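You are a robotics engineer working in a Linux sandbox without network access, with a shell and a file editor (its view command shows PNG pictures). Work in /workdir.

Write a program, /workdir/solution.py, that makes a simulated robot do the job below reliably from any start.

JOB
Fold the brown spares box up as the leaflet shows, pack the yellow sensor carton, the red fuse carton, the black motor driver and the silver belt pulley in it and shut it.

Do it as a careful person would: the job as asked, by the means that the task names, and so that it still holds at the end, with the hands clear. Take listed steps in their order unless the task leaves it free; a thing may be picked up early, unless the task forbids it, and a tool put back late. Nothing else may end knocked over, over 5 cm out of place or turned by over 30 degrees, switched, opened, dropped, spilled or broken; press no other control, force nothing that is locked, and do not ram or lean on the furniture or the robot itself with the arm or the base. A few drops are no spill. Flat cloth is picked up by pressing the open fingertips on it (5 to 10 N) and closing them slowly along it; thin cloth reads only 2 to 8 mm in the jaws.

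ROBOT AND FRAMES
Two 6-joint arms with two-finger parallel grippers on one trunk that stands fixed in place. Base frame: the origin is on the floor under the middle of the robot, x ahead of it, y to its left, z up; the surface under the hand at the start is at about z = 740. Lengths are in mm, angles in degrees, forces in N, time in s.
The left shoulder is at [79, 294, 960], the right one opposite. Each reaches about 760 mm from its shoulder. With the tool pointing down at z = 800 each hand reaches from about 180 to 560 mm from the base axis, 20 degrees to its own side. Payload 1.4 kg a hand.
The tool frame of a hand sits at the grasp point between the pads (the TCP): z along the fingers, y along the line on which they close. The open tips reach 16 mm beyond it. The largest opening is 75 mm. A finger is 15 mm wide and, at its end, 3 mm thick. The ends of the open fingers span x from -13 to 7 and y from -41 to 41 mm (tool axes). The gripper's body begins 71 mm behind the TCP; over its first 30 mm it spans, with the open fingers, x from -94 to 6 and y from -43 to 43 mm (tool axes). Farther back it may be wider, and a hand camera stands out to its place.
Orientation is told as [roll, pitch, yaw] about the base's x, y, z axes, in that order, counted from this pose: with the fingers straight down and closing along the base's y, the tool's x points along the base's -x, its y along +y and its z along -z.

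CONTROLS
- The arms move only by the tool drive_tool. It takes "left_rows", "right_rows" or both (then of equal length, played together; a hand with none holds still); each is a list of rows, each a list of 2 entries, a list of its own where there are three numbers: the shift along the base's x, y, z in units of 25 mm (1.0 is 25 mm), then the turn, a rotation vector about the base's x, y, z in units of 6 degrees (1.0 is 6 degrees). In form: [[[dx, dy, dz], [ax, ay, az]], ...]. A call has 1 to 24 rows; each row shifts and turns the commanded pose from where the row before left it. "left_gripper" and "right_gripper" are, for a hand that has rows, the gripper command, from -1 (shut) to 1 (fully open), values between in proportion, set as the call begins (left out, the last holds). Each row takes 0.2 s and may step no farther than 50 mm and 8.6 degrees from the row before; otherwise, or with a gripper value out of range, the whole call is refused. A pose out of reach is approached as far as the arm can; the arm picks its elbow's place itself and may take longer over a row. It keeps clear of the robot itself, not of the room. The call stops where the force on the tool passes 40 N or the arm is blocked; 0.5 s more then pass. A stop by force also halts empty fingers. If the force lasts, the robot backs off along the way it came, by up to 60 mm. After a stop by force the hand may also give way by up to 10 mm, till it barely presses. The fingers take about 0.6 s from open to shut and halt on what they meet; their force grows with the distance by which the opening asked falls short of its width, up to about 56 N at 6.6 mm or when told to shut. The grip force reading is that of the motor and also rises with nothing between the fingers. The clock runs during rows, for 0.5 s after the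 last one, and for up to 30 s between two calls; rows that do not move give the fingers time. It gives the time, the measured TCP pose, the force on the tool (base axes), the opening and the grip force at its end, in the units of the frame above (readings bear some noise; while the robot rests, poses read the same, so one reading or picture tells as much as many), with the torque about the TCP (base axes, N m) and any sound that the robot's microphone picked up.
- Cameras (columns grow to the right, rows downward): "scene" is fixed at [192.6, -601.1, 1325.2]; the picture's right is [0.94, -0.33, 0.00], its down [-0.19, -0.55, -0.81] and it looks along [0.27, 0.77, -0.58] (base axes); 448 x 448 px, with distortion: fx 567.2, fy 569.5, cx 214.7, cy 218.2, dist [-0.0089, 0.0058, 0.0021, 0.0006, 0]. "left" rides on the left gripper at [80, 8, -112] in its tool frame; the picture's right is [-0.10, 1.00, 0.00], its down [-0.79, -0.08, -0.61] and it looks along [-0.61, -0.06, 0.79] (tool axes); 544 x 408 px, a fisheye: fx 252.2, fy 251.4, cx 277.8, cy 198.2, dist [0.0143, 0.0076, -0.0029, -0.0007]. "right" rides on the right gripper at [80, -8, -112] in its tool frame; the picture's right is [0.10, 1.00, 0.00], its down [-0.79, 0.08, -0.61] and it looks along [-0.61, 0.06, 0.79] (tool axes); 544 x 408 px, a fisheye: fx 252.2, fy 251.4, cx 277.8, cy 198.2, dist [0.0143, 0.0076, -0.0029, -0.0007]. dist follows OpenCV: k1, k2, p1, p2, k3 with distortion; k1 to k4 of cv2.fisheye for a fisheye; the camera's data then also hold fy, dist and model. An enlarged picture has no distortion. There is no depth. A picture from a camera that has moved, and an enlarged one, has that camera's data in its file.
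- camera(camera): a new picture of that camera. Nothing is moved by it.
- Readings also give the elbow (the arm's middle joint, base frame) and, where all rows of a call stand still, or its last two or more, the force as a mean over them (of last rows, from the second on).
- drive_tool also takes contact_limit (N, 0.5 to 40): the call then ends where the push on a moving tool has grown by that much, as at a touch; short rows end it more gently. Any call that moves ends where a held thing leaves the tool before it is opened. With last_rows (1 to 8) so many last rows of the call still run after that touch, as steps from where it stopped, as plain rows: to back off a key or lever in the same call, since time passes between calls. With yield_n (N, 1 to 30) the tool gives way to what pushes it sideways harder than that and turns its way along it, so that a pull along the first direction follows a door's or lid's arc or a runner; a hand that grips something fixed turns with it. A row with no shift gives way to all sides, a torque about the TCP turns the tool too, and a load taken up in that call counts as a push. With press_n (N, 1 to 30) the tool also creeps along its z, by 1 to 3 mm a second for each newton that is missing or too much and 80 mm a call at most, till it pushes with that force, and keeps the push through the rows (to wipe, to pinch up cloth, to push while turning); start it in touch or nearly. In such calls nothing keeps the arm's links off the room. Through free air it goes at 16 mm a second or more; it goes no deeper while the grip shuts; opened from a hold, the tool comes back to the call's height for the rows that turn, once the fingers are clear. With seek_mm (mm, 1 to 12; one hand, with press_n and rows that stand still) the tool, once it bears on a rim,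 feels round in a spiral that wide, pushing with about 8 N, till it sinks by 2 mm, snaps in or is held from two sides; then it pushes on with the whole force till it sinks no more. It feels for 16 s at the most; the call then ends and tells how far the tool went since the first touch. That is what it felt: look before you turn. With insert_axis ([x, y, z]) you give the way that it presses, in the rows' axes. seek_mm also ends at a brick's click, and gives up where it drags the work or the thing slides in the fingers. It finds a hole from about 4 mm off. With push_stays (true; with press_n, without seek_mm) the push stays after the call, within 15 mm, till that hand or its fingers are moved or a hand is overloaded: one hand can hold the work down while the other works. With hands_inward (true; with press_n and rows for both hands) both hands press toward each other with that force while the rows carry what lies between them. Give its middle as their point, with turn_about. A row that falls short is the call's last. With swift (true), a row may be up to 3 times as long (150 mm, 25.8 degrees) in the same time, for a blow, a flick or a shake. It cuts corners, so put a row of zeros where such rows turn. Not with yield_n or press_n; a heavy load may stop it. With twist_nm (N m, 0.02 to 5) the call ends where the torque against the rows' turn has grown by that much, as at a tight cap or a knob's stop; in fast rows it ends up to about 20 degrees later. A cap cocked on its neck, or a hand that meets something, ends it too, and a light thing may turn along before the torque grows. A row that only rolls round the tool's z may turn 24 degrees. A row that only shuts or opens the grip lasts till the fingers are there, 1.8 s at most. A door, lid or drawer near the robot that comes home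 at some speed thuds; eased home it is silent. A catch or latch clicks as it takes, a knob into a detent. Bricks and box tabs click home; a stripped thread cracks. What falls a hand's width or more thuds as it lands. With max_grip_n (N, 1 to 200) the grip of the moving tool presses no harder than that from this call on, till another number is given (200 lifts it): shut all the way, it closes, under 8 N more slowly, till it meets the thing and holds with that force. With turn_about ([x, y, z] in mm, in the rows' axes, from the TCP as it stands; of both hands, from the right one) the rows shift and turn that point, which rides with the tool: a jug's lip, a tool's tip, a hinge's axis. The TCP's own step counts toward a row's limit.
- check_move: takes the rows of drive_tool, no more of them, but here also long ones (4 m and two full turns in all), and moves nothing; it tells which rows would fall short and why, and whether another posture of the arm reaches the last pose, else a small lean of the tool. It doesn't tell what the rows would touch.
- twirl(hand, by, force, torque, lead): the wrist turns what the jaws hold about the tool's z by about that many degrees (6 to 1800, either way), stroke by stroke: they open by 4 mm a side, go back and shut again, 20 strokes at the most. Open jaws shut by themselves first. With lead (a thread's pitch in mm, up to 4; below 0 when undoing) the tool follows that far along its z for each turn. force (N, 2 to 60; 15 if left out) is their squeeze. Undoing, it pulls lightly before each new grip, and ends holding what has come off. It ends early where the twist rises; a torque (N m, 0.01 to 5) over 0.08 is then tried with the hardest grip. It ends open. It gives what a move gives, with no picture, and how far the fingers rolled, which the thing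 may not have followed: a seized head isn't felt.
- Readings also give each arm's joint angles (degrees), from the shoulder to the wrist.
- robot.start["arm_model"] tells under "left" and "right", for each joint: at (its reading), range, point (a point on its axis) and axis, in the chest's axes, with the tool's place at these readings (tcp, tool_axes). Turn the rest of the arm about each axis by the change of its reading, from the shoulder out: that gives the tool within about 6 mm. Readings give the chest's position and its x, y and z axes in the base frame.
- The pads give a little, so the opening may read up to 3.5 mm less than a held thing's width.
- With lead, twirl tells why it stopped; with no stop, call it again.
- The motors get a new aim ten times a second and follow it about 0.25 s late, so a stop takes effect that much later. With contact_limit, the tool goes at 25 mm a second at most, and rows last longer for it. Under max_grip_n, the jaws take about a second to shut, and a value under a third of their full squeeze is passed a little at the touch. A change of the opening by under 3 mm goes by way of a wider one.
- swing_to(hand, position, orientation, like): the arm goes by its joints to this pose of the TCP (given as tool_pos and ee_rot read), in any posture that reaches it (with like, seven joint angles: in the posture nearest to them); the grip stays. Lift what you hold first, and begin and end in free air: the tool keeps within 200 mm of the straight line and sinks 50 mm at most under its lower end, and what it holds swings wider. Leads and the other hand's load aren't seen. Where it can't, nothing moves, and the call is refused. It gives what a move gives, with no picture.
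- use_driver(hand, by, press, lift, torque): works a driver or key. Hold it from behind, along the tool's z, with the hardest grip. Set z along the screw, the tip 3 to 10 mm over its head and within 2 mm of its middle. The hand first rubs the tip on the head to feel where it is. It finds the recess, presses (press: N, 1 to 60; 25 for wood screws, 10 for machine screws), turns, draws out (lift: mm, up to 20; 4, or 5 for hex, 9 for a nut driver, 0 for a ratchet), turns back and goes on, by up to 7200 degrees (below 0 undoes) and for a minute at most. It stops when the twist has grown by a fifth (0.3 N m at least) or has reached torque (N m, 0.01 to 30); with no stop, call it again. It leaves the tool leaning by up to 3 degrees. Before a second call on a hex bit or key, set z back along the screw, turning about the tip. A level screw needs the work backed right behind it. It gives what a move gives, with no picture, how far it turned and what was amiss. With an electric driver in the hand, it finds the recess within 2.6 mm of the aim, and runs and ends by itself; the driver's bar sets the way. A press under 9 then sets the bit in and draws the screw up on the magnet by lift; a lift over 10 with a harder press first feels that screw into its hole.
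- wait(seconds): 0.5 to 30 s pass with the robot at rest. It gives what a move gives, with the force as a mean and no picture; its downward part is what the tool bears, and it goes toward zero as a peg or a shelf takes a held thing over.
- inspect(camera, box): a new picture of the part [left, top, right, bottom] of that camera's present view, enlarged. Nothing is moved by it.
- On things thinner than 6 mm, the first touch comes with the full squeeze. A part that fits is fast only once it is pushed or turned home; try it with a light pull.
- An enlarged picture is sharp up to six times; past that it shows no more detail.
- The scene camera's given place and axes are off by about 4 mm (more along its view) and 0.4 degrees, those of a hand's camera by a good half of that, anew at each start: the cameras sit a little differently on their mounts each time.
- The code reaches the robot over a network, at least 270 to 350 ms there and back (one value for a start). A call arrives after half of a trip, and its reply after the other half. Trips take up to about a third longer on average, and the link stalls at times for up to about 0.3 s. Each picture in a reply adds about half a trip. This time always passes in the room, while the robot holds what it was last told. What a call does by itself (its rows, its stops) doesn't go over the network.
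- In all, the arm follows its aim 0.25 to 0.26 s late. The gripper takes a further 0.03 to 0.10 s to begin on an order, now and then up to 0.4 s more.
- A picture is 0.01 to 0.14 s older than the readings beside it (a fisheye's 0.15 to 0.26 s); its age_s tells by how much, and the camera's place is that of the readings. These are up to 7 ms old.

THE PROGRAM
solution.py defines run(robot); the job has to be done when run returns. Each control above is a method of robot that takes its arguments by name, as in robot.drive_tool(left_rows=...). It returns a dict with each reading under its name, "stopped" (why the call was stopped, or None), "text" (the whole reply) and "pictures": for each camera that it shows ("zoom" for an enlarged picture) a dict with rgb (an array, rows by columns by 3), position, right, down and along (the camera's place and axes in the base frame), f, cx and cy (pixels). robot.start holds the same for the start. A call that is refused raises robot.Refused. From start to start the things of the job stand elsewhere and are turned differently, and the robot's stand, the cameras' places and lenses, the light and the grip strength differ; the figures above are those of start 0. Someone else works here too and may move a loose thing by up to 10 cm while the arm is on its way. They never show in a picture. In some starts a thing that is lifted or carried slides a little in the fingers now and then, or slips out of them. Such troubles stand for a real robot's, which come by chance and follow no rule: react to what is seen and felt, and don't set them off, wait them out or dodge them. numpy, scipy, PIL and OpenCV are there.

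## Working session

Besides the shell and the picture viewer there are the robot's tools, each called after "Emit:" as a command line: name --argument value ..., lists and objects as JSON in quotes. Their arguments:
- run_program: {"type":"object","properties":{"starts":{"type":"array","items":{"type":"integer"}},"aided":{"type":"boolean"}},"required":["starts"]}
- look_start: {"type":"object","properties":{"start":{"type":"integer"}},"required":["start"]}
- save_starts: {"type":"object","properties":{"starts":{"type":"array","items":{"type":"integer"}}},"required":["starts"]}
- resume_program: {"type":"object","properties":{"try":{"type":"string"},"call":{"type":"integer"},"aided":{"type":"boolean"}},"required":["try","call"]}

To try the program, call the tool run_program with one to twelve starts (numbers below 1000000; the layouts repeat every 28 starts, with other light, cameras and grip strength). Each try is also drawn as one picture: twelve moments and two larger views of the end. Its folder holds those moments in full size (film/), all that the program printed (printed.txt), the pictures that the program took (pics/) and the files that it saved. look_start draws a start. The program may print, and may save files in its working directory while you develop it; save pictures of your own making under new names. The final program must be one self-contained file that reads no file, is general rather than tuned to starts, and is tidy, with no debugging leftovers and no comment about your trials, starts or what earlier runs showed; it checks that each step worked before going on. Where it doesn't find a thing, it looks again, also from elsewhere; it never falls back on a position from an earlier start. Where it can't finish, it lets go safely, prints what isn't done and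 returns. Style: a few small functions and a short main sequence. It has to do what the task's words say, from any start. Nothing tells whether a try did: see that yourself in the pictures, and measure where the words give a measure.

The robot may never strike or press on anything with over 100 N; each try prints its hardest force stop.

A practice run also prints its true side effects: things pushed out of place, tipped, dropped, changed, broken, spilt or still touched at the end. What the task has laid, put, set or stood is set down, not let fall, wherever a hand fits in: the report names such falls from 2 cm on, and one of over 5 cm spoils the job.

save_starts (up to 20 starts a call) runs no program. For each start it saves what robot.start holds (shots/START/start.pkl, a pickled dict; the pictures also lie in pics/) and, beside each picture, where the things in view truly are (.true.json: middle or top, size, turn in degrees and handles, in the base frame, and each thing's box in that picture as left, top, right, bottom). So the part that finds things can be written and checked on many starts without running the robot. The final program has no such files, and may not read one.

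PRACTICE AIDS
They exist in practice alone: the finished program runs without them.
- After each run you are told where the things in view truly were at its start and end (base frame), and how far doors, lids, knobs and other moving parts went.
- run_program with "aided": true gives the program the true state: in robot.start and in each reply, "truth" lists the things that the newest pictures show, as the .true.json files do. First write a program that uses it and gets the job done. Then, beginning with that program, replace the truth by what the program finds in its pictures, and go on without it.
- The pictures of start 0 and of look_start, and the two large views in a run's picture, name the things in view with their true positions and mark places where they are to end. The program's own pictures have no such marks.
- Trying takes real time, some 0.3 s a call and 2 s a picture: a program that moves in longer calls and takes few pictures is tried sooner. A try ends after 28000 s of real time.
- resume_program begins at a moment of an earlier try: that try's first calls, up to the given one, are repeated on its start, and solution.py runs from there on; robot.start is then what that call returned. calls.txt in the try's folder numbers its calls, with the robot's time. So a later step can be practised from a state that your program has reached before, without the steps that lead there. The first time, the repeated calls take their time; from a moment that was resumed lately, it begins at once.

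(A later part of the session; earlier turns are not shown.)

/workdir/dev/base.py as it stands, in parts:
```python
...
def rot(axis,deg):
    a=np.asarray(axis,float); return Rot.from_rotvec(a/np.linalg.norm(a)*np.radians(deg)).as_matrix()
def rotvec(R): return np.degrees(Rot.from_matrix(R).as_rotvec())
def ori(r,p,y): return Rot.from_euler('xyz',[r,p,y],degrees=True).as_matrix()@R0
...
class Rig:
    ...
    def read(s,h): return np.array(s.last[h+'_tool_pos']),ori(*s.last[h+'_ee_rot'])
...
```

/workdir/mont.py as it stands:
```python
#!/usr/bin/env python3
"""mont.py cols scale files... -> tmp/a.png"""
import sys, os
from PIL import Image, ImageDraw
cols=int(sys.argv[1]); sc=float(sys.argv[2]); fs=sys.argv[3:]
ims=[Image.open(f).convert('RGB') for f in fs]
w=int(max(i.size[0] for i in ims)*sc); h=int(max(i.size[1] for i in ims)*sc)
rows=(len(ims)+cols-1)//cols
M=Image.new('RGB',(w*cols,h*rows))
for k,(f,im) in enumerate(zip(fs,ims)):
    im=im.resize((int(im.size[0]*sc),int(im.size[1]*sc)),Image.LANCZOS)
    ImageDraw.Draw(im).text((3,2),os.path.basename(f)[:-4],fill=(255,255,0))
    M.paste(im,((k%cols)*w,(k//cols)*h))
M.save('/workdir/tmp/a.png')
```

Emit:
run_program --starts '[0]' --aided true

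```text
start 0: the program ran to its end; ended at 152 s after 102 calls; force stops 0; side effects: none; picture: runs/005_start0/film.png
truly, at the start (base frame, mm): brown spares box middle [292.0, 131.0, 741.0], turned -157.0 degrees; yellow sensor carton middle [525.0, 171.0, 750.0], turned -87.0 degrees; brown spares box inside top [293.0, 130.0, 743.0], turned -157.0 degrees; red fuse carton middle [554.0, 65.0, 750.0], turned -74.0 degrees; black motor driver middle [544.0, -33.0, 749.0], turned -169.0 degrees; silver belt pulley middle [548.0, -133.0, 750.0], turned 9.0 degrees; brown spares box left side middle [393.0, 175.0, 741.0], turned to -0.0 degrees (shut 90.0, open 0.0); brown spares box left front ear middle [352.0, 269.0, 741.0], turned to -0.0 degrees (shut 90.0, open 0.0); brown spares box front wall middle [252.0, 225.0, 741.0], turned to -0.0 degrees (shut 90.0, open 0.0); brown spares box right lid wing middle [281.0, -94.0, 741.0], turned to 0.0 degrees (shut 90.0, open 0.0); brown spares box wall top middle [241.0, 252.0, 741.0], turned to -0.0 degrees (shut 90.0, open 0.0); brown spares box lid middle [371.0, -52.0, 741.0], turned to 0.0 degrees (shut 90.0, open 0.0); brown spares box inner wall middle [229.0, 278.0, 741.0], turned to -0.0 degrees (shut 90.0, open 0.0); brown spares box left back ear middle [433.0, 81.0, 741.0], turned to 0.0 degrees (shut 90.0, open 0.0); brown spares box lid flap middle [408.0, -137.0, 741.0], turned to 0.0 degrees (shut 90.0, open 0.0); brown spares box back wall middle [333.0, 37.0, 741.0], turned to -0.0 degrees (shut 90.0, open 0.0)
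truly, at the end (base frame, mm): brown spares box middle [292.0, 131.0, 741.0], turned -157.0 degrees; yellow sensor carton middle [525.0, 171.0, 750.0], turned -87.0 degrees; brown spares box inside top [293.0, 130.0, 743.0], turned -157.0 degrees; red fuse carton middle [554.0, 65.0, 750.0], turned -74.0 degrees; black motor driver middle [544.0, -33.0, 749.0], turned -169.0 degrees; silver belt pulley middle [548.0, -133.0, 750.0], turned 9.0 degrees; brown spares box left side middle [393.0, 175.0, 741.0], turned to -0.0 degrees (shut 90.0, open 0.0); brown spares box left front ear middle [352.0, 269.0, 741.0], turned to -0.0 degrees (shut 90.0, open 0.0); brown spares box front wall middle [252.0, 225.0, 741.0], turned to -0.0 degrees (shut 90.0, open 0.0); brown spares box left back ear middle [433.0, 81.0, 741.0], turned to 0.0 degrees (shut 90.0, open 0.0); brown spares box wall top middle [241.0, 252.0, 741.0], turned to -0.0 degrees (shut 90.0, open 0.0); brown spares box inner wall middle [229.0, 278.0, 741.0], turned to -0.0 degrees (shut 90.0, open 0.0); brown spares box back wall middle [333.0, 37.0, 741.0], turned to -0.0 degrees (shut 90.0, open 0.0); brown spares box right side middle [192.0, 88.0, 741.0], turned to -0.0 degrees (shut 90.0, open 0.0); brown spares box right front ear middle [151.0, 182.0, 741.0], turned to -0.0 degrees (shut 90.0, open 0.0); brown spares box left lid wing middle [463.0, -16.0, 741.0], turned to 0.0 degrees (shut 90.0, open 0.0)
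truly, parts that move: brown spares box left side turns from 90 (shut) to 0 (open) degrees: -0 at the start, -0 to -0 on the way, -0 at the end; brown spares box left front ear turns from 90 (shut) to 0 (open) degrees: -0 at the start, -0 to -0 on the way, -0 at the end; brown spares box front wall turns from 90 (shut) to 0 (open) degrees: -0 at the start, -0 to -0 on the way, -0 at the end; brown spares box right lid wing turns from 90 (shut) to 0 (open) degrees: 0 at the start, 0 to 0 on the way, 0 at the end; brown spares box wall top turns from 90 (shut) to 0 (open) degrees: -0 at the start, -0 to -0 on the way, -0 at the end; brown spares box lid turns from 90 (shut) to 0 (open) degrees: 0 at the start, 0 to 0 on the way, 0 at the end; brown spares box inner wall turns from 90 (shut) to 0 (open) degrees: -0 at the start, -0 to -0 on the way, -0 at the end; brown spares box left back ear turns from 90 (shut) to 0 (open) degrees: 0 at the start, 0 to 0 on the way, 0 at the end
```

```bash
cd /workdir; d=$(ls -d runs/* | tail -1); head -30 $d/log.txt; ./mont.py 4 1 $(ls $d/pics/*.png | sed -n 4,11p)
```

```text
t2 left [309.1 302.  947.3] [0.  1.2 1.1] err [  9.1 -28.   -2.7] [0.3 1.1 1.4] F [2.9, 0.3, -0.1] gap 75.0
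t2 right [ 319.5 -136.2  931.4] [-22.8   2.   -8.9] err [-10.5  13.8  31.4] [19.2 -2.4  7.6] F [-3.2, -3.0, -2.3] gap 75.1
t4 right [ 319.9 -138.7  932.8] [-23.2   2.6  -7.5] err [-10.1  11.3  32.8] [  2.8 -47.4 -67.3] F [-3.9, -2.4, -1.4] gap 75.1
t7 right [ 319.9 -138.6  932.9] [-23.2   2.7  -7.3] err [-10.1  11.4  32.9] [  2.9 -47.2 -67.1] F [-3.1, -2.9, -1.7] gap 0.1
t10 right [ 320.8 -138.1  924.5] [-20.8 -24.4 -41. ] err [-9.2 11.9 24.5] [  2.3 -56.3 -56.4] F [4.5, 2.4, 0.2] gap 75.2
t12 left [262.4 351.3 950.1] [0.1 0.4 0.9] err [ 12.4 -28.7   0.1] [0.1 0.4 0.9] F [2.3, -0.9, 0.0] gap 75.0
t14 right [337.  -74.3 886.7] [ -4.6 -11.7 -78.4] err [-32.2 -69.8  82.6] [-39.4   0.  -37.2] F [2.1, 2.7, 1.1] gap 75.2
t19 right [331.4  46.3 929.9] [ 24.8 -34.   26.3] err [-33.5 -78.   75.5] [ 21.   -4.7 -50.9] F [-1.5, -1.2, -0.5] gap 75.2
t24 right [ 365.8 -139.2  954.4] [  8.8 -19.3 -62.4] err [-34.2 -68.6  81.4] [-24.4 -14.3 -45.4] F [-3.6, -2.4, -1.5] gap 75.2
t26 right [297.6 -41.2 890.6] [ -0.9 -23.1 -63.2] err [-24.4 -79.6  87.8] [-30.9 -18.4 -39.1] F [-2.3, -3.9, -1.1] gap 75.2
t30 right [340.  -49.7 974.2] [ -1.2 -21.3  45.8] err [-26.2 -77.1  74.5] [ 26.  -23.  -41.4] F [-1.4, -0.2, -2.6] gap 75.2
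t33 right [348.5 -51.  894.7] [  1.9 -36.4  12.9] err [-27.9 -79.9  81.2] [ 19.5 -28.5 -39.5] F [2.1, 0.3, -0.3] gap 75.2
t36 right [324.1  81.8 977.2] [  5.3 -35.1 -31.9] err [-23.9 -87.3  83.8] [ -5.7 -33.1 -36.8] F [-1.9, -5.3, -1.5] gap 75.2
t40 right [339.4 -77.  913.4] [-21.4 -33.7  52.5] err [-23.8 -91.6  74.2] [ 36.1 -26.2 -23.7] F [1.9, 3.3, 0.4] gap 75.2
t43 right [271.1  59.6 958.1] [ 25.7 -33.4 -54.7] err [-20.7 -93.5  79.4] [ -5.6 -21.5 -42.6] F [-1.3, -5.3, -1.8] gap 75.2
t47 right [ 307.  -130.9  922.8] [ -8.  -53.9  32.3] err [-20.1 -93.   77.8] [ 33.8 -24.2 -26.8] F [1.5, 2.7, 0.6] gap 75.2
t49 right [ 314.5 -119.4  885.1] [-18.4 -30.5  12.7] err [-22.1 -95.   76. ] [  9.6 -42.4 -23. ] F [-1.3, -3.6, -0.8] gap 75.2
t52 right [294.8  40.9 909.1] [ -7.5 -19.  -42.7] err [ -13.1 -142.9   72.6] [-35.  -25.7 -15.2] F [-2.4, -5.2, -1.1] gap 75.2
t55 right [321.1  44.7 922.7] [ -9.4 -15.8  -1.9] err [ -20.6 -142.6   72.7] [-10.9 -42.  -15.1] F [-2.5, -3.2, 0.1] gap 75.2
t58 right [395.2 -91.4 942.5] [-11.6 -24.    9.7] err [ -17.7 -140.2   66.7] [ -0.8 -42.5 -15.2] F [3.5, 3.2, 1.0] gap 75.2
t61 right [324.5 -19.5 936.9] [-33.4 -28.7  81.2] err [ -13.6 -145.2   65.8] [ 39.9 -20.7  -1.8] F [2.2, 3.0, 0.1] gap 75.2
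t64 right [397.1  48.3 876.9] [  5.5 -12.4  45.5] err [ -12.7 -142.7   75.4] [ 20.7 -34.6 -23.9] F [-5.1, -5.5, -0.3] gap 75.2
t67 right [284.6  51.1 954.1] [ -7.9 -45.9  51.5] err [ -16.2 -141.2   65.1] [ 31.4 -26.1 -17.8] F [0.7, 3.2, 0.7] gap 75.2
t70 right [374.9  38.7 899.2] [-16.6 -20.5  20.1] err [ -17.4 -139.9   72.6] [  5.3 -44.5  -9.2] F [-4.2, -6.5, -1.8] gap 75.2
t73 right [291.   -2.6 915. ] [ -0.  -47.3 -42.8] err [   5.3 -127.6   53.6] [-28.3 -19.3 -12. ] F [0.7, 4.3, -0.3] gap 75.2
t76 right [394.9 -69.2 952. ] [  8.8 -45.8 -44.2] err [   8.8 -132.8   59.1] [-26.4 -22.  -16.5] F [2.4, 4.0, 0.7] gap 75.2
t79 right [336.7 -94.3 957.6] [-29.7 -38.1  41.4] err [   8.5 -134.8   61. ] [  6.4 -35.9   1.4] F [1.2, 2.4, 0.5] gap 75.2
t82 right [ 409.4 -150.1  878.1] [ -9.5 -28.2  -4. ] err [   5.1 -133.3   65.6] [-15.8 -34.4  -4. ] F [-3.5, -2.4, -0.2] gap 75.2
t86 right [ 254.4 -515.8 1012.3] [-14.8 -34.4  -1.5] err [   4.4 -135.8   62.3] [-14.8 -34.   -5.9] F [-1.0, 1.8, -2.4] gap 75.2
t89 left [397.6  55.9 833.3] [ 13.6   8.  -13.7] err [  4.2 -21.    4.5] [-2.7 -1.5  0.3] F [-7.0, 6.8, 0.2] gap 75.0
```

View /workdir/tmp/a.png

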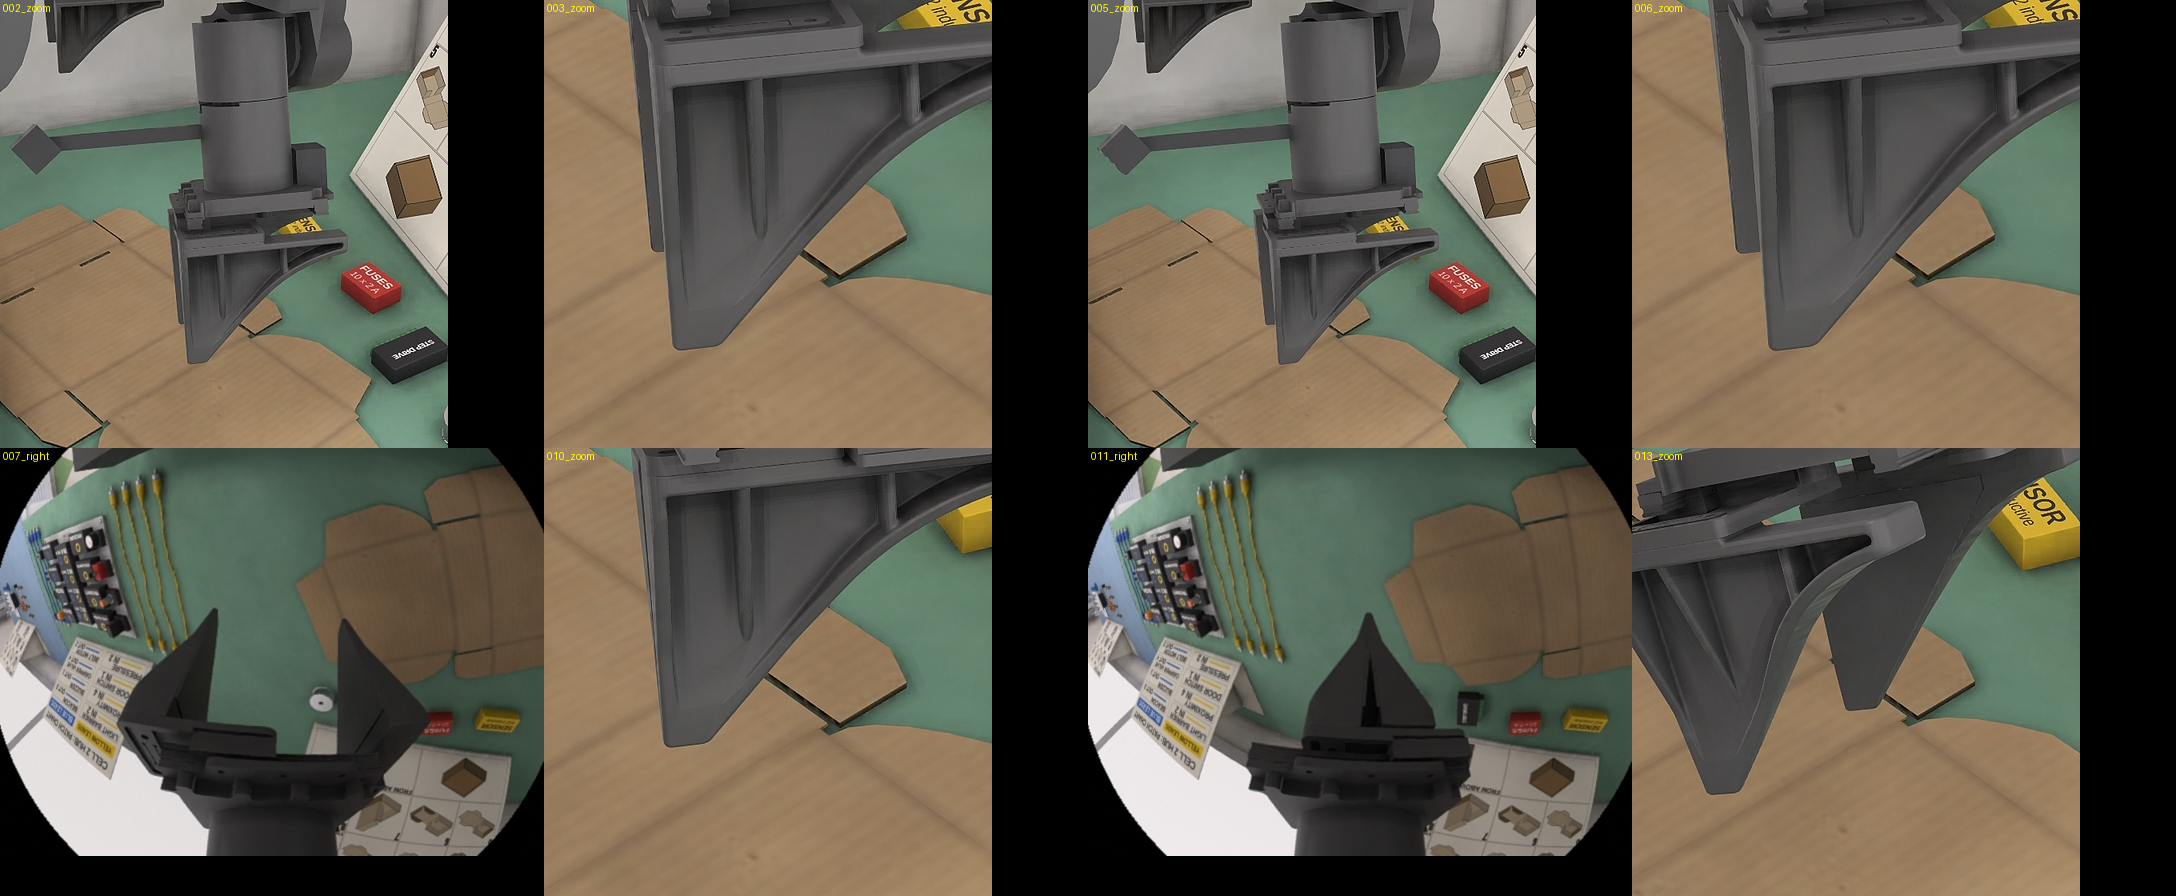

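```bash
cd /workdir; cat > dev/vis.py <<'EOF'
from base import *
from scipy import ndimage
from scipy.optimize import least_squares
TABLE=740.
HALF=[(0,182),(28,182),(30.5,185),(61.5,185),(64,182),(77.2,182),(80.8,134.5),(81,127.5),(85,127.5),(85,76),(87,76),(87,132),(121.7,132),(132.3,112),(132.3,73),(134.5,73),(134.5,-73),(132.3,-73),(132.3,-111),(122,-130.7),(87.3,-130.7),(87.3,-76),(83.4,-76),(83.4,-127.3),(79.5,-127.3),(79.8,-133),(87.9,-134.6),(95.6,-139.8),(104.6,-149.6),(113,-162.3),(121.7,-179.5),(121.9,-245),(80,-262.8),(79.5,-269),(74,-270.7),(62.2,-311.2),(0,-311.2)]
OUT=np.array(HALF+[(-u,v) for u,v in HALF[-2:0:-1]])
def cam_R(pic): return np.stack([pic['right'],pic['down'],pic['along']],1)
def project(pic,Pc):
    z=np.maximum(Pc[...,2],1e-6) if pic.get('model')!='fisheye' else Pc[...,2]
    if pic.get('model')=='fisheye':
        r=np.hypot(Pc[...,0],Pc[...,1])+1e-9; t=np.arctan2(r,z); k=pic['dist']
        s=t*(1+k[0]*t**2+k[1]*t**4+k[2]*t**6+k[3]*t**8)/r; x,y=Pc[...,0]*s,Pc[...,1]*s
    else:
        x,y=Pc[...,0]/z,Pc[...,1]/z
        if 'dist' in pic:
            k1,k2,p1,p2,k3=pic['dist']; r2=np.minimum(x*x+y*y,2); s=1+k1*r2+k2*r2**2+k3*r2**3
            x,y=x*s+2*p1*x*y+p2*(r2+2*x*x),y*s+p1*(r2+2*y*y)+2*p2*x*y
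    return np.stack([x*pic['f']+pic['cx'],y*pic.get('fy',pic['f'])+pic['cy']],-1)
def samples(poly,step=4):
    P,N=[],[]
    for a,b in zip(poly,np.roll(poly,-1,0)):
        L=np.linalg.norm(b-a)
        if L<8: continue
        t=(b-a)/L
        for s in np.linspace(2.5,L-2.5,max(2,int(L/step))): P.append(a+t*s); N.append([-t[1],t[0]])
    return np.array(P),np.array(N)
def brown(pic):
    a=cv2.GaussianBlur(pic['rgb'].astype('f4'),(0,0),0.7)
    return (a[...,0]-a[...,1])/(a[...,0]+a[...,1]+10),a
def fit_cam(pic,B,p,R,ranges=(30,30,20,12,8,5,3,3),draw=None):
    """B=(origin,rot) of the box; returns the refined camera pose"""
    P2,N2=samples(OUT)
    keep=~((np.abs(np.abs(P2[:,0])-86)<3.5)&(np.abs(P2[:,1])>76)&(np.abs(P2[:,1])<132)); P2,N2=P2[keep],N2[keep]
    P=B[0]+np.c_[P2,0*P2[:,0]]@B[1].T; N=np.c_[N2,0*P2[:,0]]@B[1].T
    P[:,2]=np.where(((p-P)*N).sum(1)>0,740.5,743)
    s,a=brown(pic); H,W=s.shape; p0,R0_=p.copy(),R.copy()
    for rg in ranges:
        x=project(pic,(P-p)@R); T=np.cross([0,0,1],N)
        t=project(pic,(P+T-p)@R)-x; n=np.c_[t[:,1],-t[:,0]]; n/=np.linalg.norm(n,axis=1)[:,None]
        n*=np.sign(((project(pic,(P+N-p)@R)-x)*n).sum(1))[:,None]
        d=np.arange(-rg-3,rg+3.01,0.5); X=x[:,None]+n[:,None]*d[None,:,None]
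        v=cv2.remap(s,X[...,0].astype('f4'),X[...,1].astype('f4'),cv2.INTER_LINEAR,borderValue=0)
        ok=(v[:,:-12]>0.05)&(v[:,12:]<-0.05)
        gr=(v[:,5:-7]-v[:,7:-5])*ok
        k=gr.argmax(1); i=np.arange(len(k)); good=gr[i,k]>0.02
        kk=np.clip(k[:,None]+np.arange(-2,3),0,gr.shape[1]-1); w=np.maximum(gr[i[:,None],kk],0)**2+1e-12
        off=(d[6:-6][kk]*w).sum(1)/w.sum(1)
        tgt=(x+n*off[:,None])[good]; ng=n[good]; Pg=P[good]
        if good.sum()<20: return None
        def res(q):
            Rq=Rot.from_rotvec(q[3:]/200).as_matrix()@R0_
            return np.r_[((project(pic,(Pg-p0-q[:3])@Rq)-tgt)*ng).sum(1),q/30]
        q=least_squares(res,np.r_[p-p0,np.radians(rotvec(R@R0_.T))*200],loss='cauchy',f_scale=max(.5,rg/8))
        p,R=p0+q.x[:3],Rot.from_rotvec(q.x[3:]/200).as_matrix()@R0_
    r=res(q.x)[:-6]
    if draw:
        im=cv2.resize(pic['rgb'][...,::-1],None,fx=2,fy=2)
        for y in project(pic,(P-p)@R): cv2.circle(im,tuple(int(c) for c in y*2+.5),1,(255,0,0),-1)
        cv2.imwrite(draw,im)
    return p,R,int((np.abs(r)<1).sum()),float(np.median(np.abs(r))),np.sqrt(np.diag(np.linalg.inv(q.jac.T@q.jac)))
EOF
cat > dev/kin.py <<'EOF'
from base import *
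J=[0,1,3,4,5,6]
class Kin:
    def __init__(s,m):
        s.at=np.array(m['at'])[J]; s.rng=np.array(m['range'])[J]; s.pt=np.array(m['point'])[J]+[0,0,960]
        s.ax=np.array(m['axis'])[J]; s.ax/=np.linalg.norm(s.ax,axis=1)[:,None]
        s.tcp=np.array(m['tcp'])+[0,0,960]; U,_,V=np.linalg.svd(np.array(m['tool_axes']).T); s.R=U@V
    def fk(s,q,full=False):
        R=np.eye(3); t=np.zeros(3); ax=[];pt=[]
        for i in range(6):
            ax.append(R@s.ax[i]); pt.append(R@s.pt[i]+t)
            Q=rot(s.ax[i],q[i]-s.at[i]); t=t+R@(s.pt[i]-Q@s.pt[i]); R=R@Q
        p=R@s.tcp+t; R=R@s.R
        if full:
            ax=np.array(ax);pt=np.array(pt)
            return p,R,np.r_[np.cross(ax,p-pt).T*np.pi/180,ax.T],pt
        return p,R
    def ik(s,p,R,q=None):
        if q is None:
            az=np.degrees(np.arctan2(*(p-s.pt[0])[1::-1]))*s.ax[0][2]
            q=np.array([az,40,90,50,90,0.])
        for _ in range(30):
            a,A,Jm,_=s.fk(q,True); e=np.r_[p-a,rotvec(R@A.T)]
            if np.abs(e).max()<0.05: break
            d=np.linalg.solve(Jm.T@Jm+0.01*np.eye(6),Jm.T@e); q=q+d*min(1,25/np.abs(d).max())
        return q,np.abs(e).max(),np.minimum(q-s.rng[:,0],s.rng[:,1]-q).min()
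EOF
cat > tmp/err.py <<'EOF'
import sys; sys.path.insert(0,'dev')
from vis import *; from kin import *
D=pickle.load(open(sys.argv[1]+'/shots.pkl','rb'))
b=[t for t in D['start']['truth'] if t['name']=='brown spares box'][0]
B=(np.array(b['centre'],float),rot([0,0,1],b['yaw']-180+float(sys.argv[2])))
out=[]
for i,s in enumerate(D['shots']):
    h=s['cam']
    if h=='scene': continue
    pic=s['pic']; K=Kin(D['start']['arm_model'][h]); q=np.array(s['read'][h+'_joint angles'])[J]
    p0,Rc=np.array(pic['position']),cam_R(pic)
    f=fit_cam(pic,B,p0,Rc,draw=f'tmp/f{i:02d}.png')
    if f is None or f[2]<80: continue
    tp,tR=np.array(s['read'][h+'_tool_pos']),ori(*s['read'][h+'_ee_rot'])
    dR=f[1]@Rc.T; tt=f[0]+dR@(tp-p0)
    a,A,Jm,_=K.fk(q,True)
    dq=np.linalg.solve(Jm,np.r_[tt-tp,rotvec(dR)])
    print(i,h[0],q.round().astype(int),'n',f[2],'%.2f'%f[3],'dtcp',tt-tp,'drot',rotvec(dR),'dq',dq,'fk',np.abs(a-tp).max().round(1))
    out.append((h,q,tt-tp,rotvec(dR),Jm,np.array(s['read'][h+'_force']),np.array(s['read'][h+'_wrist_torque']),tR))
pickle.dump(out,open('tmp/err.pkl','wb'))
EOF
python3 tmp/err.py runs/005_start0 0.3
```

```text
(no output)
```

```bash
cd /workdir; python3 -c "
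import sys; sys.path.insert(0,'dev')
from vis import *
D=pickle.load(open('runs/005_start0/shots.pkl','rb'))
s,a=brown(D['shots'][4]['pic'])
print(np.round(s[150,280:330]*100).astype(int)); print(a[150,280],a[150,400])
print(D['shots'][4]['pic'].keys())
"; ls tmp
```

```text
[-11 -11 -11 -11 -12 -12 -12 -12 -12 -12 -12 -12 -12 -13 -12 -12 -12 -12 -12 -11  -8  -3   3   7   9  10  10  10  10  10  10  10  11  11  10  10  10  10  10  10  10  11  11  11  10  10  10  10  10
  10]
[ 83.5 106.5  92. ] [92.6 74.7 53.9]
dict_keys(['position', 'right', 'down', 'along', 'f', 'cx', 'cy', 'fy', 'dist', 'model', 'age_s', 'rgb'])
a.png
err.pkl
err.py
f04.png
f06.png
f08.png
f09.png
f10.png
f11.png
f12.png
f13.png
f14.png
f15.png
f16.png
f18.png
f19.png
f20.png
f21.png
f22.png
f23.png
f24.png
f25.png
f26.png
f27.png
f28.png
f30.png
f32.png
f34.png
f35.png
f36.png
f37.png
f39.png
f42.png
f44.png
f46.png
f48.png
f49.png
f51.png
m_left.png
m_right.png
m_scene.png
ortho.npy
ortho.py
piv.py
```

```bash
cd /workdir; ./mont.py 3 0.55 tmp/f04.png tmp/f10.png tmp/f13.png tmp/f30.png tmp/f34.png tmp/f42.png
```

```text
(no output)
```

View /workdir/tmp/a.png

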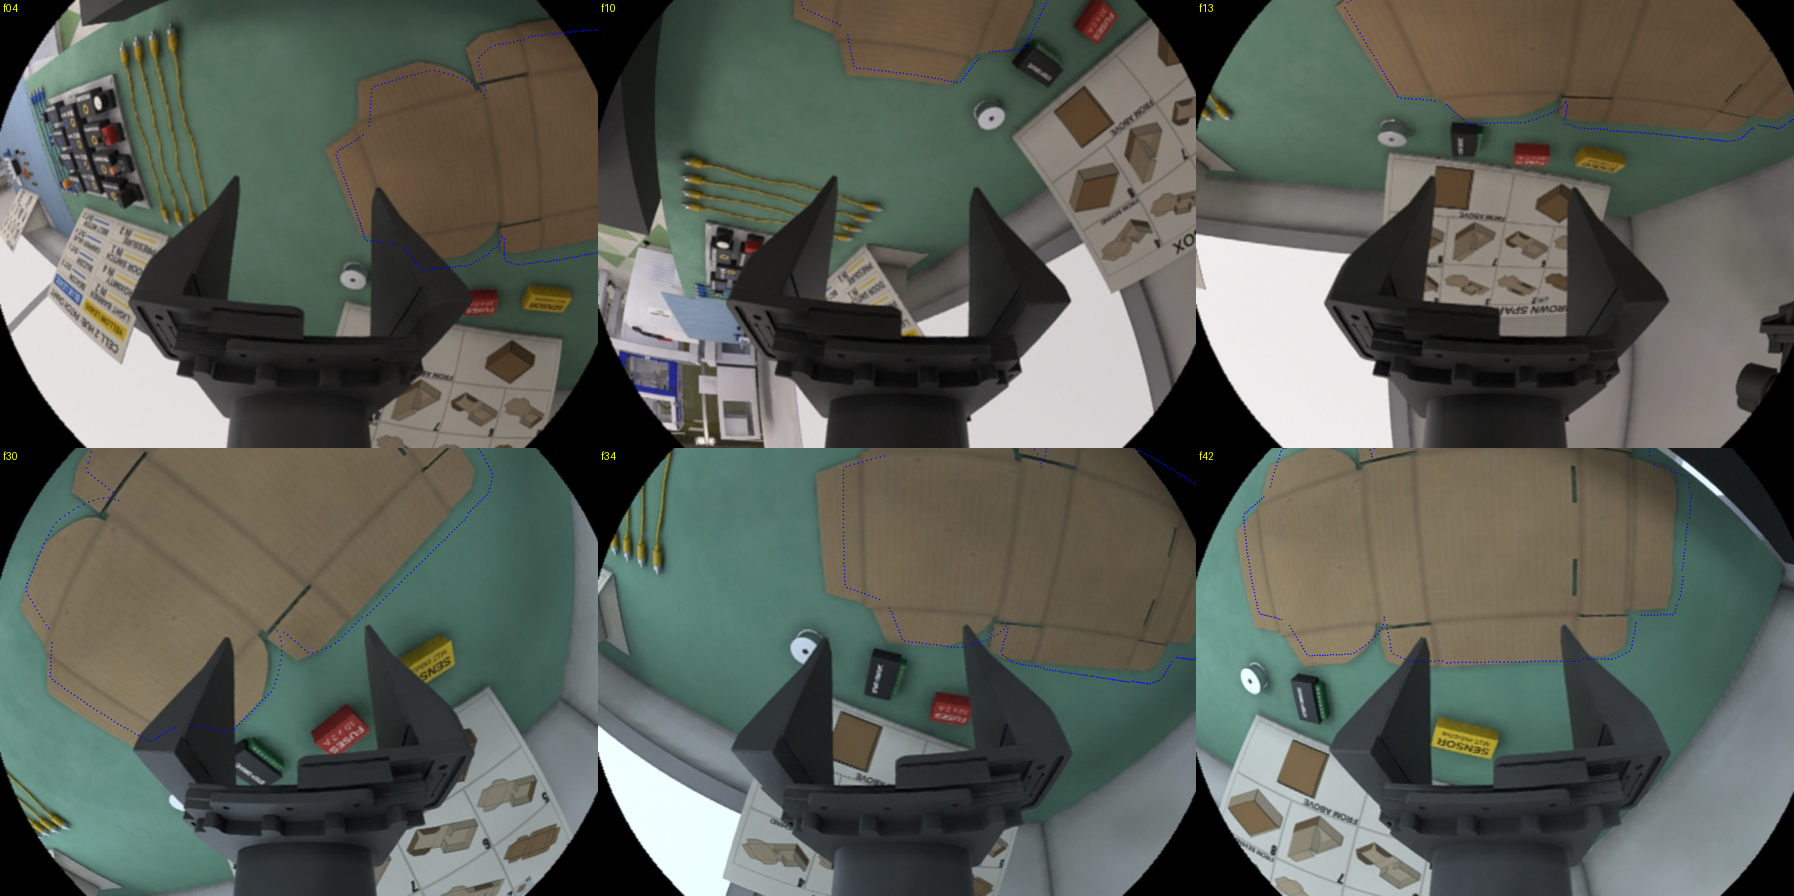

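```bash
cd /workdir; python3 - <<'EOF'
s=open('dev/vis.py').read()
s=s.replace("def brown(pic):",'''def gn(res,x,scale,nprior=0,it=6):
    for _ in range(it):
        r=res(x); Jm=np.stack([(res(x+1e-2*e)-r)/1e-2 for e in np.eye(len(x))],1)
        w=1/(1+(r/scale)**2)/max(scale,0.5)**2
        if nprior: w[-nprior:]=1
        Hs=Jm.T@(Jm*w[:,None])+1e-9*np.eye(len(x)); x=x-np.linalg.solve(Hs,Jm.T@(w*r))
    return x,Hs
def brown(pic):''')
s=s.replace("q=least_squares(res,np.r_[p-p0,np.radians(rotvec(R@R0_.T))*200],loss='cauchy',f_scale=max(.5,rg/8))","qx,Hs=gn(res,np.r_[p-p0,np.radians(rotvec(R@R0_.T))*200],max(.5,rg/5),6)")
s=s.replace("q.x","qx").replace("q.jac.T@q.jac","Hs").replace("q/30]","q/12]").replace(">0.05)&(v[:,12:]<-0.05)",">0.0)&(v[:,12:]<-0.05)")
open('dev/vis.py','w').write(s)
EOF
python3 tmp/err.py runs/005_start0 0.3
```

```text
4 r [ 34  32  79  87 105  44] n 180 0.07 dtcp [-1.   6.4 -5. ] drot [ 1.9 -2.3 -1.2] dq [ 0.5 -1.8  2.8 -3.5 -0.8  1.6] fk 0.2
6 r [ 35  32  79  87 105  44] n 205 0.06 dtcp [-1.7  6.3 -5.3] drot [ 1.8 -2.5 -1.2] dq [ 0.6 -2.1  3.3 -3.8 -0.6  1.8] fk 0.3
8 r [ 37  26  94  70  99 116] n 164 0.09 dtcp [-4.6  7.2 -1.2] drot [ 0.8 -2.5 -0.5] dq [ 1.7 -2.1  3.1 -3.2  0.5  2.4] fk 0.2
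9 r [ 45  14 108  19  77  16] n 175 0.06 dtcp [-6.   1.7  1.3] drot [ 1.1 -1.6 -0.6] dq [ 1.1 -2.1  3.2 -3.3  1.4  1.1] fk 0.6
10 r [ 30   8 101  62 109  89] n 94 0.05 dtcp [-4.1  8.   2.3] drot [ 1.2 -2.  -0.6] dq [ 1.6 -1.8  1.9 -1.6  0.2  2.3] fk 0.5
11 r [ 51  26  93  72 111 116] n 178 0.06 dtcp [-4.7  8.3 -3. ] drot [ 1.7 -2.2 -0.7] dq [ 1.7 -1.3  2.4 -2.9  0.2  2.7] fk 0.4
12 r [42 12 92 54 90 -3] n 234 0.05 dtcp [-6.5  6.9  0.1] drot [ 1.5 -1.8 -0.5] dq [ 1.6 -2.2  3.1 -3.2  0.8  1.9] fk 0.4
13 r [ 45   8 121  19 107  27] n 177 0.06 dtcp [-5.7  3.9  2.7] drot [ 1.5 -1.7 -0.2] dq [ 1.3 -1.9  2.4 -2.4  0.9  1.3] fk 0.4
14 r [ 63  43  47  87 125  92] n 181 0.04 dtcp [-9.4  7.4 -4.9] drot [ 1.6 -1.4 -0.6] dq [ 1.7 -1.9  4.6 -3.2  0.6  2.7] fk 0.3
15 r [ 48   1 126  18 109  -4] n 243 0.06 dtcp [-6.9  5.7  2. ] drot [ 1.7 -1.5  0.1] dq [ 1.7 -1.7  2.1 -2.2  0.9  1.3] fk 0.4
16 r [ 70  22  87  66 131 115] n 195 0.06 dtcp [-9.9  7.6 -4.1] drot [ 1.5 -1.3 -0.3] dq [ 2.1  0.1  1.3 -1.2  1.   3.2] fk 0.2
17 r [ 42 -26 152   1 106   6] n 174 0.05 dtcp [-6.9  4.1  4.8] drot [ 1.7 -1.9  0.4] dq [ 2.1 -2.9  2.  -1.4  1.3  1. ] fk 0.2
18 r [ 48   7 122  36 122  36] n 187 0.05 dtcp [-5.7  5.   0.1] drot [ 2.  -1.7 -0.4] dq [ 1.4 -1.8  2.2 -1.9  0.4  2.1] fk 0.2
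19 r [ 57  43  61  87 107 102] n 203 0.05 dtcp [-5.   7.6 -5.3] drot [ 1.8 -2.1 -0.9] dq [ 1.3 -1.8  4.  -4.1  0.3  2.5] fk 0.6
20 r [ 55  43  57  79 108  58] n 236 0.08 dtcp [-7.7  7.1 -4.7] drot [ 1.6 -1.7 -0.7] dq [ 1.4 -2.3  4.9 -4.1  0.5  2.2] fk 0.4
21 r [ 38  21  89  54 111  28] n 141 0.04 dtcp [-5.8  5.2  0. ] drot [ 1.9 -1.8 -0.4] dq [ 1.  -2.5  3.5 -3.1 -0.   1.5] fk 0.4
22 r [ 58   3 121  17 110 -22] n 234 0.08 dtcp [-6.4  4.6  1. ] drot [ 1.6 -1.1 -0.1] dq [ 1.5 -1.   1.7 -2.1  1.   1.3] fk 0.3
23 r [44 51 55 62 84 -1] n 202 0.06 dtcp [-5.2  3.6 -1.8] drot [ 1.3 -1.9 -0.6] dq [ 0.8 -3.7  7.2 -5.9  0.7  1.4] fk 0.2
24 r [ 63   4 116  16 106   8] n 159 0.05 dtcp [-9.5  4.8  0. ] drot [ 1.3 -1.3 -0. ] dq [ 2.1 -1.   2.1 -2.6  1.9  1.2] fk 0.3
25 r [ 53  46  58  67 115  34] n 165 0.10 dtcp [-7.4  6.4 -3.8] drot [ 1.6 -1.5 -0.6] dq [ 1.3 -2.1  4.5 -3.8  0.5  2. ] fk 0.4
26 r [ 66  35  79  85 134 116] n 161 0.05 dtcp [-8.6  6.9 -7.3] drot [ 1.9 -1.6 -0.9] dq [ 1.7 -0.   1.7 -1.4 -0.2  3.8] fk 0.3
28 r [ 52  -2 120  29 126  10] n 158 0.06 dtcp [-7.6  5.4  0.8] drot [ 1.9 -1.7 -0.1] dq [ 1.9 -1.6  2.  -1.7  1.2  2. ] fk 0.3
29 r [ 30  19 108  35 113  32] n 106 0.04 dtcp [-4.4  4.9  2.4] drot [ 1.6 -2.  -0.3] dq [ 0.9 -2.3  2.9 -2.6  0.   1.3] fk 0.2
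30 l [37 64 43 85 99 24] n 198 0.06 dtcp [ 3.4 13.4  1.9] drot [ 1.1  2.1 -2.1] dq [-1.3  1.3 -2.1  2.6  0.4 -3.4] fk 0.3
31 l [ 45  52  60  62 107   9] n 156 0.08 dtcp [ 3.4 15.3 -1.6] drot [ 2.6  1.8 -2.1] dq [-1.3  0.6 -0.5  1.9  0.2 -3.6] fk 0.5
32 l [ 34  45  91  62  96 -30] n 125 0.07 dtcp [8.7 7.2 0.7] drot [ 0.5  2.1 -2.1] dq [-1.4  2.  -3.   2.7  0.4 -3.5] fk 0.4
33 l [47 49 76 66 78  2] n 120 0.06 dtcp [ 9.6 14.1 -0.8] drot [ 1.3  0.7 -2.2] dq [-1.7  1.2 -1.6  2.6  1.  -3.8] fk 0.2
34 l [40 55 43 75 86 72] n 185 0.07 dtcp [-5.8 12.9 -5.2] drot [ 2.2  0.8 -2.6] dq [-0.4 -0.8  2.3  0.8  0.8 -3.1] fk 0.2
35 l [13 37 86 72 74 14] n 235 0.14 dtcp [0.1 5.9 1.3] drot [ 0.1  0.8 -2.1] dq [-0.4  1.  -1.5  2.   0.6 -2.5] fk 0.4
36 l [ 36  48  66  68  77 -53] n 178 0.08 dtcp [ 7.8  9.  -1.9] drot [ 0.9  1.1 -1.9] dq [-1.3  2.3 -3.5  3.3  0.2 -3.2] fk 0.4
37 l [ 40  32  96  48 113 -48] n 228 0.07 dtcp [ 7.5  7.2 -0.8] drot [ 2.2  2.6 -2. ] dq [-1.4  1.9 -2.5  2.6 -0.2 -3.7] fk 0.2
38 l [ 47  53  62  54 100   0] n 155 0.07 dtcp [ 6.5 16.  -1.6] drot [ 2.7  1.2 -2.3] dq [-1.4  0.8 -1.   2.3  0.2 -3.9] fk 0.4
39 l [ 22  32  95  62  76 -13] n 221 0.12 dtcp [ 5.   9.2 -1. ] drot [ 0.3  1.1 -2. ] dq [-1.3  1.8 -2.3  2.4  0.4 -3.3] fk 0.2
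40 l [37 57 45 86 68  2] n 193 0.07 dtcp [ 6.  12.5 -3.2] drot [ 1.   0.2 -2.1] dq [-1.1  1.7 -2.3  2.6  1.1 -3.3] fk 0.2
41 l [ 27  40  88  52 105  41] n 148 0.19 dtcp [-4.4  9.3  1.2] drot [ 1.4  1.9 -2.5] dq [-0.5  0.1 -0.   1.5  0.4 -3.1] fk 0.2
42 l [19 32 90 68 84 48] n 248 0.08 dtcp [-2.9  8.2  0.4] drot [ 0.4  1.3 -2.5] dq [-0.7  0.6 -0.7  1.8  0.4 -3.2] fk 0.2
43 l [ 35  34 104  44  72 -19] n 124 0.04 dtcp [ 7.6 12.3 -0.9] drot [ 1.1  0.6 -1.9] dq [-1.7  1.4 -2.   2.9  0.7 -3.7] fk 0.5
44 l [ 39  21 107  33 106 -22] n 176 0.05 dtcp [ 4.2 12.2 -1.5] drot [ 2.5  1.7 -2.1] dq [-1.6  0.8 -0.9  1.9 -0.4 -3.9] fk 0.6
45 l [54 25 97 46 95 11] n 202 0.05 dtcp [ 7.  16.4 -3.7] drot [ 2.9  0.4 -2.3] dq [-1.6  0.5  0.1  1.6  0.5 -4.1] fk 0.2
46 l [36 54 56 82 90 14] n 214 0.08 dtcp [ 5.5 12.9  1. ] drot [ 1.   1.5 -2.3] dq [-1.3  1.5 -2.3  2.7  0.7 -3.5] fk 0.3
47 l [ 44  41  99  61  98 -20] n 154 0.11 dtcp [10.9  9.   1.9] drot [ 1.1  2.1 -1.7] dq [-2.   1.7 -2.5  2.5  0.7 -3.7] fk 0.2
48 l [ 25  16 117  54 107   0] n 273 0.09 dtcp [2.4 5.3 3.7] drot [ 0.9  1.9 -2.4] dq [-0.6  0.9 -1.5  1.8  0.4 -3.1] fk 0.2
49 l [ 16  26 115  38  84 -53] n 114 0.39 dtcp [-0.8  7.7 10.4] drot [-2.6 -3.4 -2.6] dq [-1.8 -5.2  4.6 -3.  -1.5 -4.3] fk 0.4
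50 l [ 26  27 106  36 113   9] n 143 0.08 dtcp [ 0.3 10.8 -0.3] drot [ 1.5  2.3 -2.3] dq [-1.3  0.5 -0.6  1.2 -0.4 -3.9] fk 0.3
51 l [ 26  25 103  52 110  22] n 151 0.11 dtcp [-1.2  8.   1.6] drot [ 1.3  2.2 -2.4] dq [-0.7  0.6 -0.8  1.6  0.2 -3.3] fk 0.4
```

```bash
cd /workdir; cat > tmp/err2.py <<'EOF'
import sys; sys.path.insert(0,'dev')
from vis import *; from kin import *
E=pickle.load(open('tmp/err.pkl','rb'))
D=pickle.load(open('runs/005_start0/shots.pkl','rb'))
np.set_printoptions(precision=2)
def sk(v): return np.array([[0,-v[2],v[1]],[v[2],0,-v[0]],[-v[1],v[0],0]])
for h in HANDS:
  K=Kin(D['start']['arm_model'][h])
  for mode in ('off','off+cam','off+cam+grav','all+fric'):
    A=[];b=[]
    for hh,q,dp,dr,Jm,F,T,tR in E:
        if hh!=h or abs(dr[0]+2.6)<.1: continue
        p,R,Jm,pt=K.fk(q,True)
        cols=[Jm]; pri=[3]*6
        if mode!='off':
            c=R@[80,0,-112]
            cols.append(np.block([[R,sk(c)@R*np.pi/180],[np.zeros((3,3)),R]])); pri+=[2]*3+[.3]*3
        if 'grav' in mode or 'all' in mode:
            # gravity torque proxy
            mass=[(pt[2],1.2),(pt[3],1.2),(p-R@[44,0,100],1.2)]
            ax=Jm[3:].T; tau=[sum(np.cross(m-pt[i],[0,0,-w*9.8])@ax[i]/1000 for k,(m,w) in enumerate(mass) if i<=1 or (i==2 and k>=1) or k==2) for i in range(6)]
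            cols.append((Jm*tau)[:,1:5]); pri+=[.5]*4
        if 'fric' in mode:
            tau=Jm[:3].T@F*180/np.pi/1000+Jm[3:].T@T
            cols.append(Jm*np.sign(tau)); pri+=[.3]*6
        W=np.array([1,1,1,4,4,4.])
        A.append(np.hstack(cols)*W[:,None]); b.append(np.r_[dp,dr]*W)
    A=np.vstack(A);b=np.concatenate(b)
    x=np.linalg.solve(A.T@A+np.diag(1/np.array(pri)**2),A.T@b)
    r=(b-A@x).reshape(-1,6)/W
    print(h,mode,'rms',r.std(0),'\n    ',x)
EOF
python3 tmp/err2.py
```

```text
left off rms [3.19 2.75 0.97 0.39 0.3  0.25] 
     [-1.15  1.2  -1.55  2.27  0.43 -3.47]
left off+cam rms [1.55 2.51 1.39 0.34 0.26 0.21] 
     [-0.78  1.95 -1.83  1.96  0.27 -3.2   2.39  3.75 -3.48 -0.07 -0.25 -0.15]
left off+cam+grav rms [1.36 2.39 0.93 0.29 0.24 0.21] 
     [-0.76  2.36 -3.29  2.33  0.38 -3.15  2.38  3.69 -1.7   0.01 -0.22 -0.15 -0.05  0.23  0.47  0.84]
left all+fric rms [1.35 2.32 0.92 0.29 0.21 0.21] 
     [-0.78  2.23 -3.47  2.27  0.37 -3.16  2.29  3.58 -1.89  0.   -0.22 -0.14 -0.04  0.27  0.39  0.78  0.06 -0.07 -0.03  0.07  0.05  0.03]
right off rms [1.68 2.05 3.34 0.56 0.36 0.39] 
     [ 1.18 -1.42  2.46 -2.8   0.29  1.54]
right off+cam rms [1.22 1.79 2.56 0.61 0.34 0.35] 
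     [ 1.05 -0.67  2.04 -3.12  0.05  1.37  2.   -1.92 -3.37  0.23 -0.29  0.11]
right off+cam+grav rms [1.1  1.77 1.45 0.59 0.35 0.34] 
     [ 1.07 -2.36  3.83 -2.75  0.14  1.42  2.41 -1.22 -0.32  0.29 -0.45  0.07  0.14 -0.32  0.88  0.94]
right all+fric rms [1.14 1.58 1.36 0.55 0.36 0.34] 
     [ 1.11 -2.37  3.62 -2.74  0.2   1.41  2.69 -1.38 -0.65  0.3  -0.41  0.08  0.15 -0.29  0.79  1.02  0.14 -0.19  0.22 -0.2  -0.07 -0.1 ]
```

```bash
cd /workdir; cat > tmp/err3.py <<'EOF'
import sys; sys.path.insert(0,'dev')
from vis import *; from kin import *
E=pickle.load(open('tmp/err.pkl','rb'))
D=pickle.load(open('runs/005_start0/shots.pkl','rb'))
np.set_printoptions(precision=2)
def sk(v): return np.array([[0,-v[2],v[1]],[v[2],0,-v[0]],[-v[1],v[0],0]])
for h in HANDS:
  K=Kin(D['start']['arm_model'][h])
  for mode in ('base','base+grav','base+grav+link','base+grav+link+fric','base+grav+gain'):
    A=[];b=[]
    for hh,q,dp,dr,Jm,F,T,tR in E:
        if hh!=h or abs(dr[0]+2.6)<.1: continue
        p,R,Jm,pt=K.fk(q,True)
        cols=[Jm]; pri=[3]*6
        c=R@[80,0,-112]
        cols.append(np.block([[R,sk(c)@R*np.pi/180],[np.zeros((3,3)),R]])); pri+=[2]*3+[.3]*3
        cols.append(np.block([[np.eye(3),sk(pt[0]-p)*np.pi/180],[np.zeros((3,3)),np.eye(3)]])); pri+=[3]*3+[1]*3
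        if 'grav' in mode:
            mass=[(pt[2],1.2),(pt[3],1.2),(p-R@[44,0,100],1.2)]
            ax=Jm[3:].T; tau=[sum(np.cross(m-pt[i],[0,0,-w*9.8])@ax[i]/1000 for k,(m,w) in enumerate(mass) if i<=1 or (i==2 and k>=1) or k==2) for i in range(6)]
            cols.append((Jm*tau)[:,1:5]); pri+=[.5]*4
        if 'link' in mode:
            cols.append(np.array([np.r_[(pt[i+1]-pt[i])/260,0,0,0] for i in (1,2)]+[np.r_[Jm[3:,1],0,0,0]]).T); pri+=[2]*3
        if 'gain' in mode:
            cols.append(Jm*(q-[40,30,80,50,90,0])/100); pri+=[1]*6
        if 'fric' in mode:
            tau=Jm[:3].T@F*180/np.pi/1000+Jm[3:].T@T
            cols.append(Jm*np.sign(tau)); pri+=[.3]*6
        W=np.array([1,1,1,4,4,4.])*2
        A.append(np.hstack(cols)*W[:,None]); b.append(np.r_[dp,dr]*W)
    A=np.vstack(A);b=np.concatenate(b)
    x=np.linalg.solve(A.T@A+np.diag(1/np.array(pri)**2),A.T@b)
    r=(b-A@x).reshape(-1,6)/W
    print(h,mode,'rms',r.std(0),'\n    ',x[:6],x[6:12],x[12:18],x[18:])
EOF
python3 tmp/err3.py
```

```text
left base rms [0.92 1.37 0.98 0.23 0.25 0.2 ] 
     [-0.22  0.98 -0.3   2.68 -0.48 -2.75] [ 2.17  4.55 -4.35 -0.01 -0.43 -0.19] [ 8.88 -0.84 -9.55  0.07 -1.35  0.02] []
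left base+grav rms [0.9  1.15 0.81 0.16 0.16 0.19] 
     [-0.21 -0.48  0.29  3.2  -0.21 -2.7 ] [ 2.14  4.33 -1.39  0.04 -0.41 -0.18] [ 9.99 -1.82 -9.92 -0.13 -1.29  0.02] [ 0.08 -0.09  0.77  1.11]
left base+grav+link rms [0.84 0.85 0.75 0.14 0.16 0.19] 
     [-0.26 -0.31  0.66  2.61 -0.22 -2.77] [ 1.59  4.59 -2.1   0.02 -0.34 -0.2 ] [13.26 -2.32 -6.16  0.06 -1.02  0.03] [ 0.06 -0.11  0.79  1.05 -2.87 -2.46 -2.14]
left base+grav+link+fric rms [0.79 0.69 0.7  0.14 0.13 0.17] 
     [-0.28 -0.31  0.29  2.56 -0.28 -2.79] [ 1.44  4.54 -2.15  0.   -0.33 -0.19] [13.32 -2.18 -6.21  0.07 -1.08  0.03] [ 0.07 -0.04  0.71  1.08 -2.73 -2.68 -2.35  0.08 -0.06 -0.03  0.01 -0.    0.03]
left base+grav+gain rms [0.86 0.88 0.73 0.14 0.18 0.12] 
     [-0.24  1.34  0.19  2.69 -0.35 -2.67] [ 1.86  4.39 -1.97 -0.01 -0.36 -0.19] [ 9.44 -1.15 -7.46  0.12 -1.1   0.03] [-0.09 -0.    0.35  0.34 -1.07  0.68 -1.22 -1.35 -0.98 -0.41]
right base rms [1.19 0.82 0.49 0.25 0.2  0.18] 
     [-0.14  1.44 -0.11 -2.26 -0.88  0.61] [ 0.5  -0.88 -3.11 -0.18  0.02  0.05] [-8.99 -1.35 -4.07  0.02 -1.74 -0.02] []
right base+grav rms [1.04 0.8  0.45 0.17 0.16 0.17] 
     [-0.1   0.86  0.03 -1.98 -0.71  0.63] [ 0.69 -0.91 -0.51 -0.09 -0.23  0.05] [-8.43 -0.01 -4.06  0.35 -1.9  -0.01] [ 0.06 -0.02  0.57  1.08]
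right base+grav+link rms [1.   0.69 0.39 0.16 0.16 0.17] 
     [-0.18  0.97  0.11 -2.5  -0.68  0.54] [ 0.54 -0.92 -1.32 -0.1  -0.24  0.05] [-6.96  0.45 -0.51  0.32 -1.79 -0.02] [ 0.05  0.02  0.58  0.99 -2.31 -0.95  1.35]
right base+grav+link+fric rms [0.99 0.68 0.34 0.16 0.16 0.17] 
     [-0.15  1.02  0.17 -2.51 -0.65  0.55] [ 0.62 -0.98 -1.27 -0.09 -0.23  0.05] [-6.83  0.6  -0.48  0.36 -1.82 -0.02] [ 0.06  0.01  0.59  1.04 -2.3  -1.19  1.26  0.03 -0.01 -0.04  0.03 -0.    0.03]
right base+grav+gain rms [1.   0.7  0.35 0.17 0.18 0.14] 
     [-0.1   1.46  0.25 -2.4  -0.74  0.71] [ 0.62 -0.94 -1.02 -0.07 -0.22  0.05] [-8.42 -0.05 -2.73  0.34 -1.96 -0.01] [ 0.    0.02  0.47  0.43 -0.33 -0.08 -0.73 -0.46 -0.81 -0.23]
```

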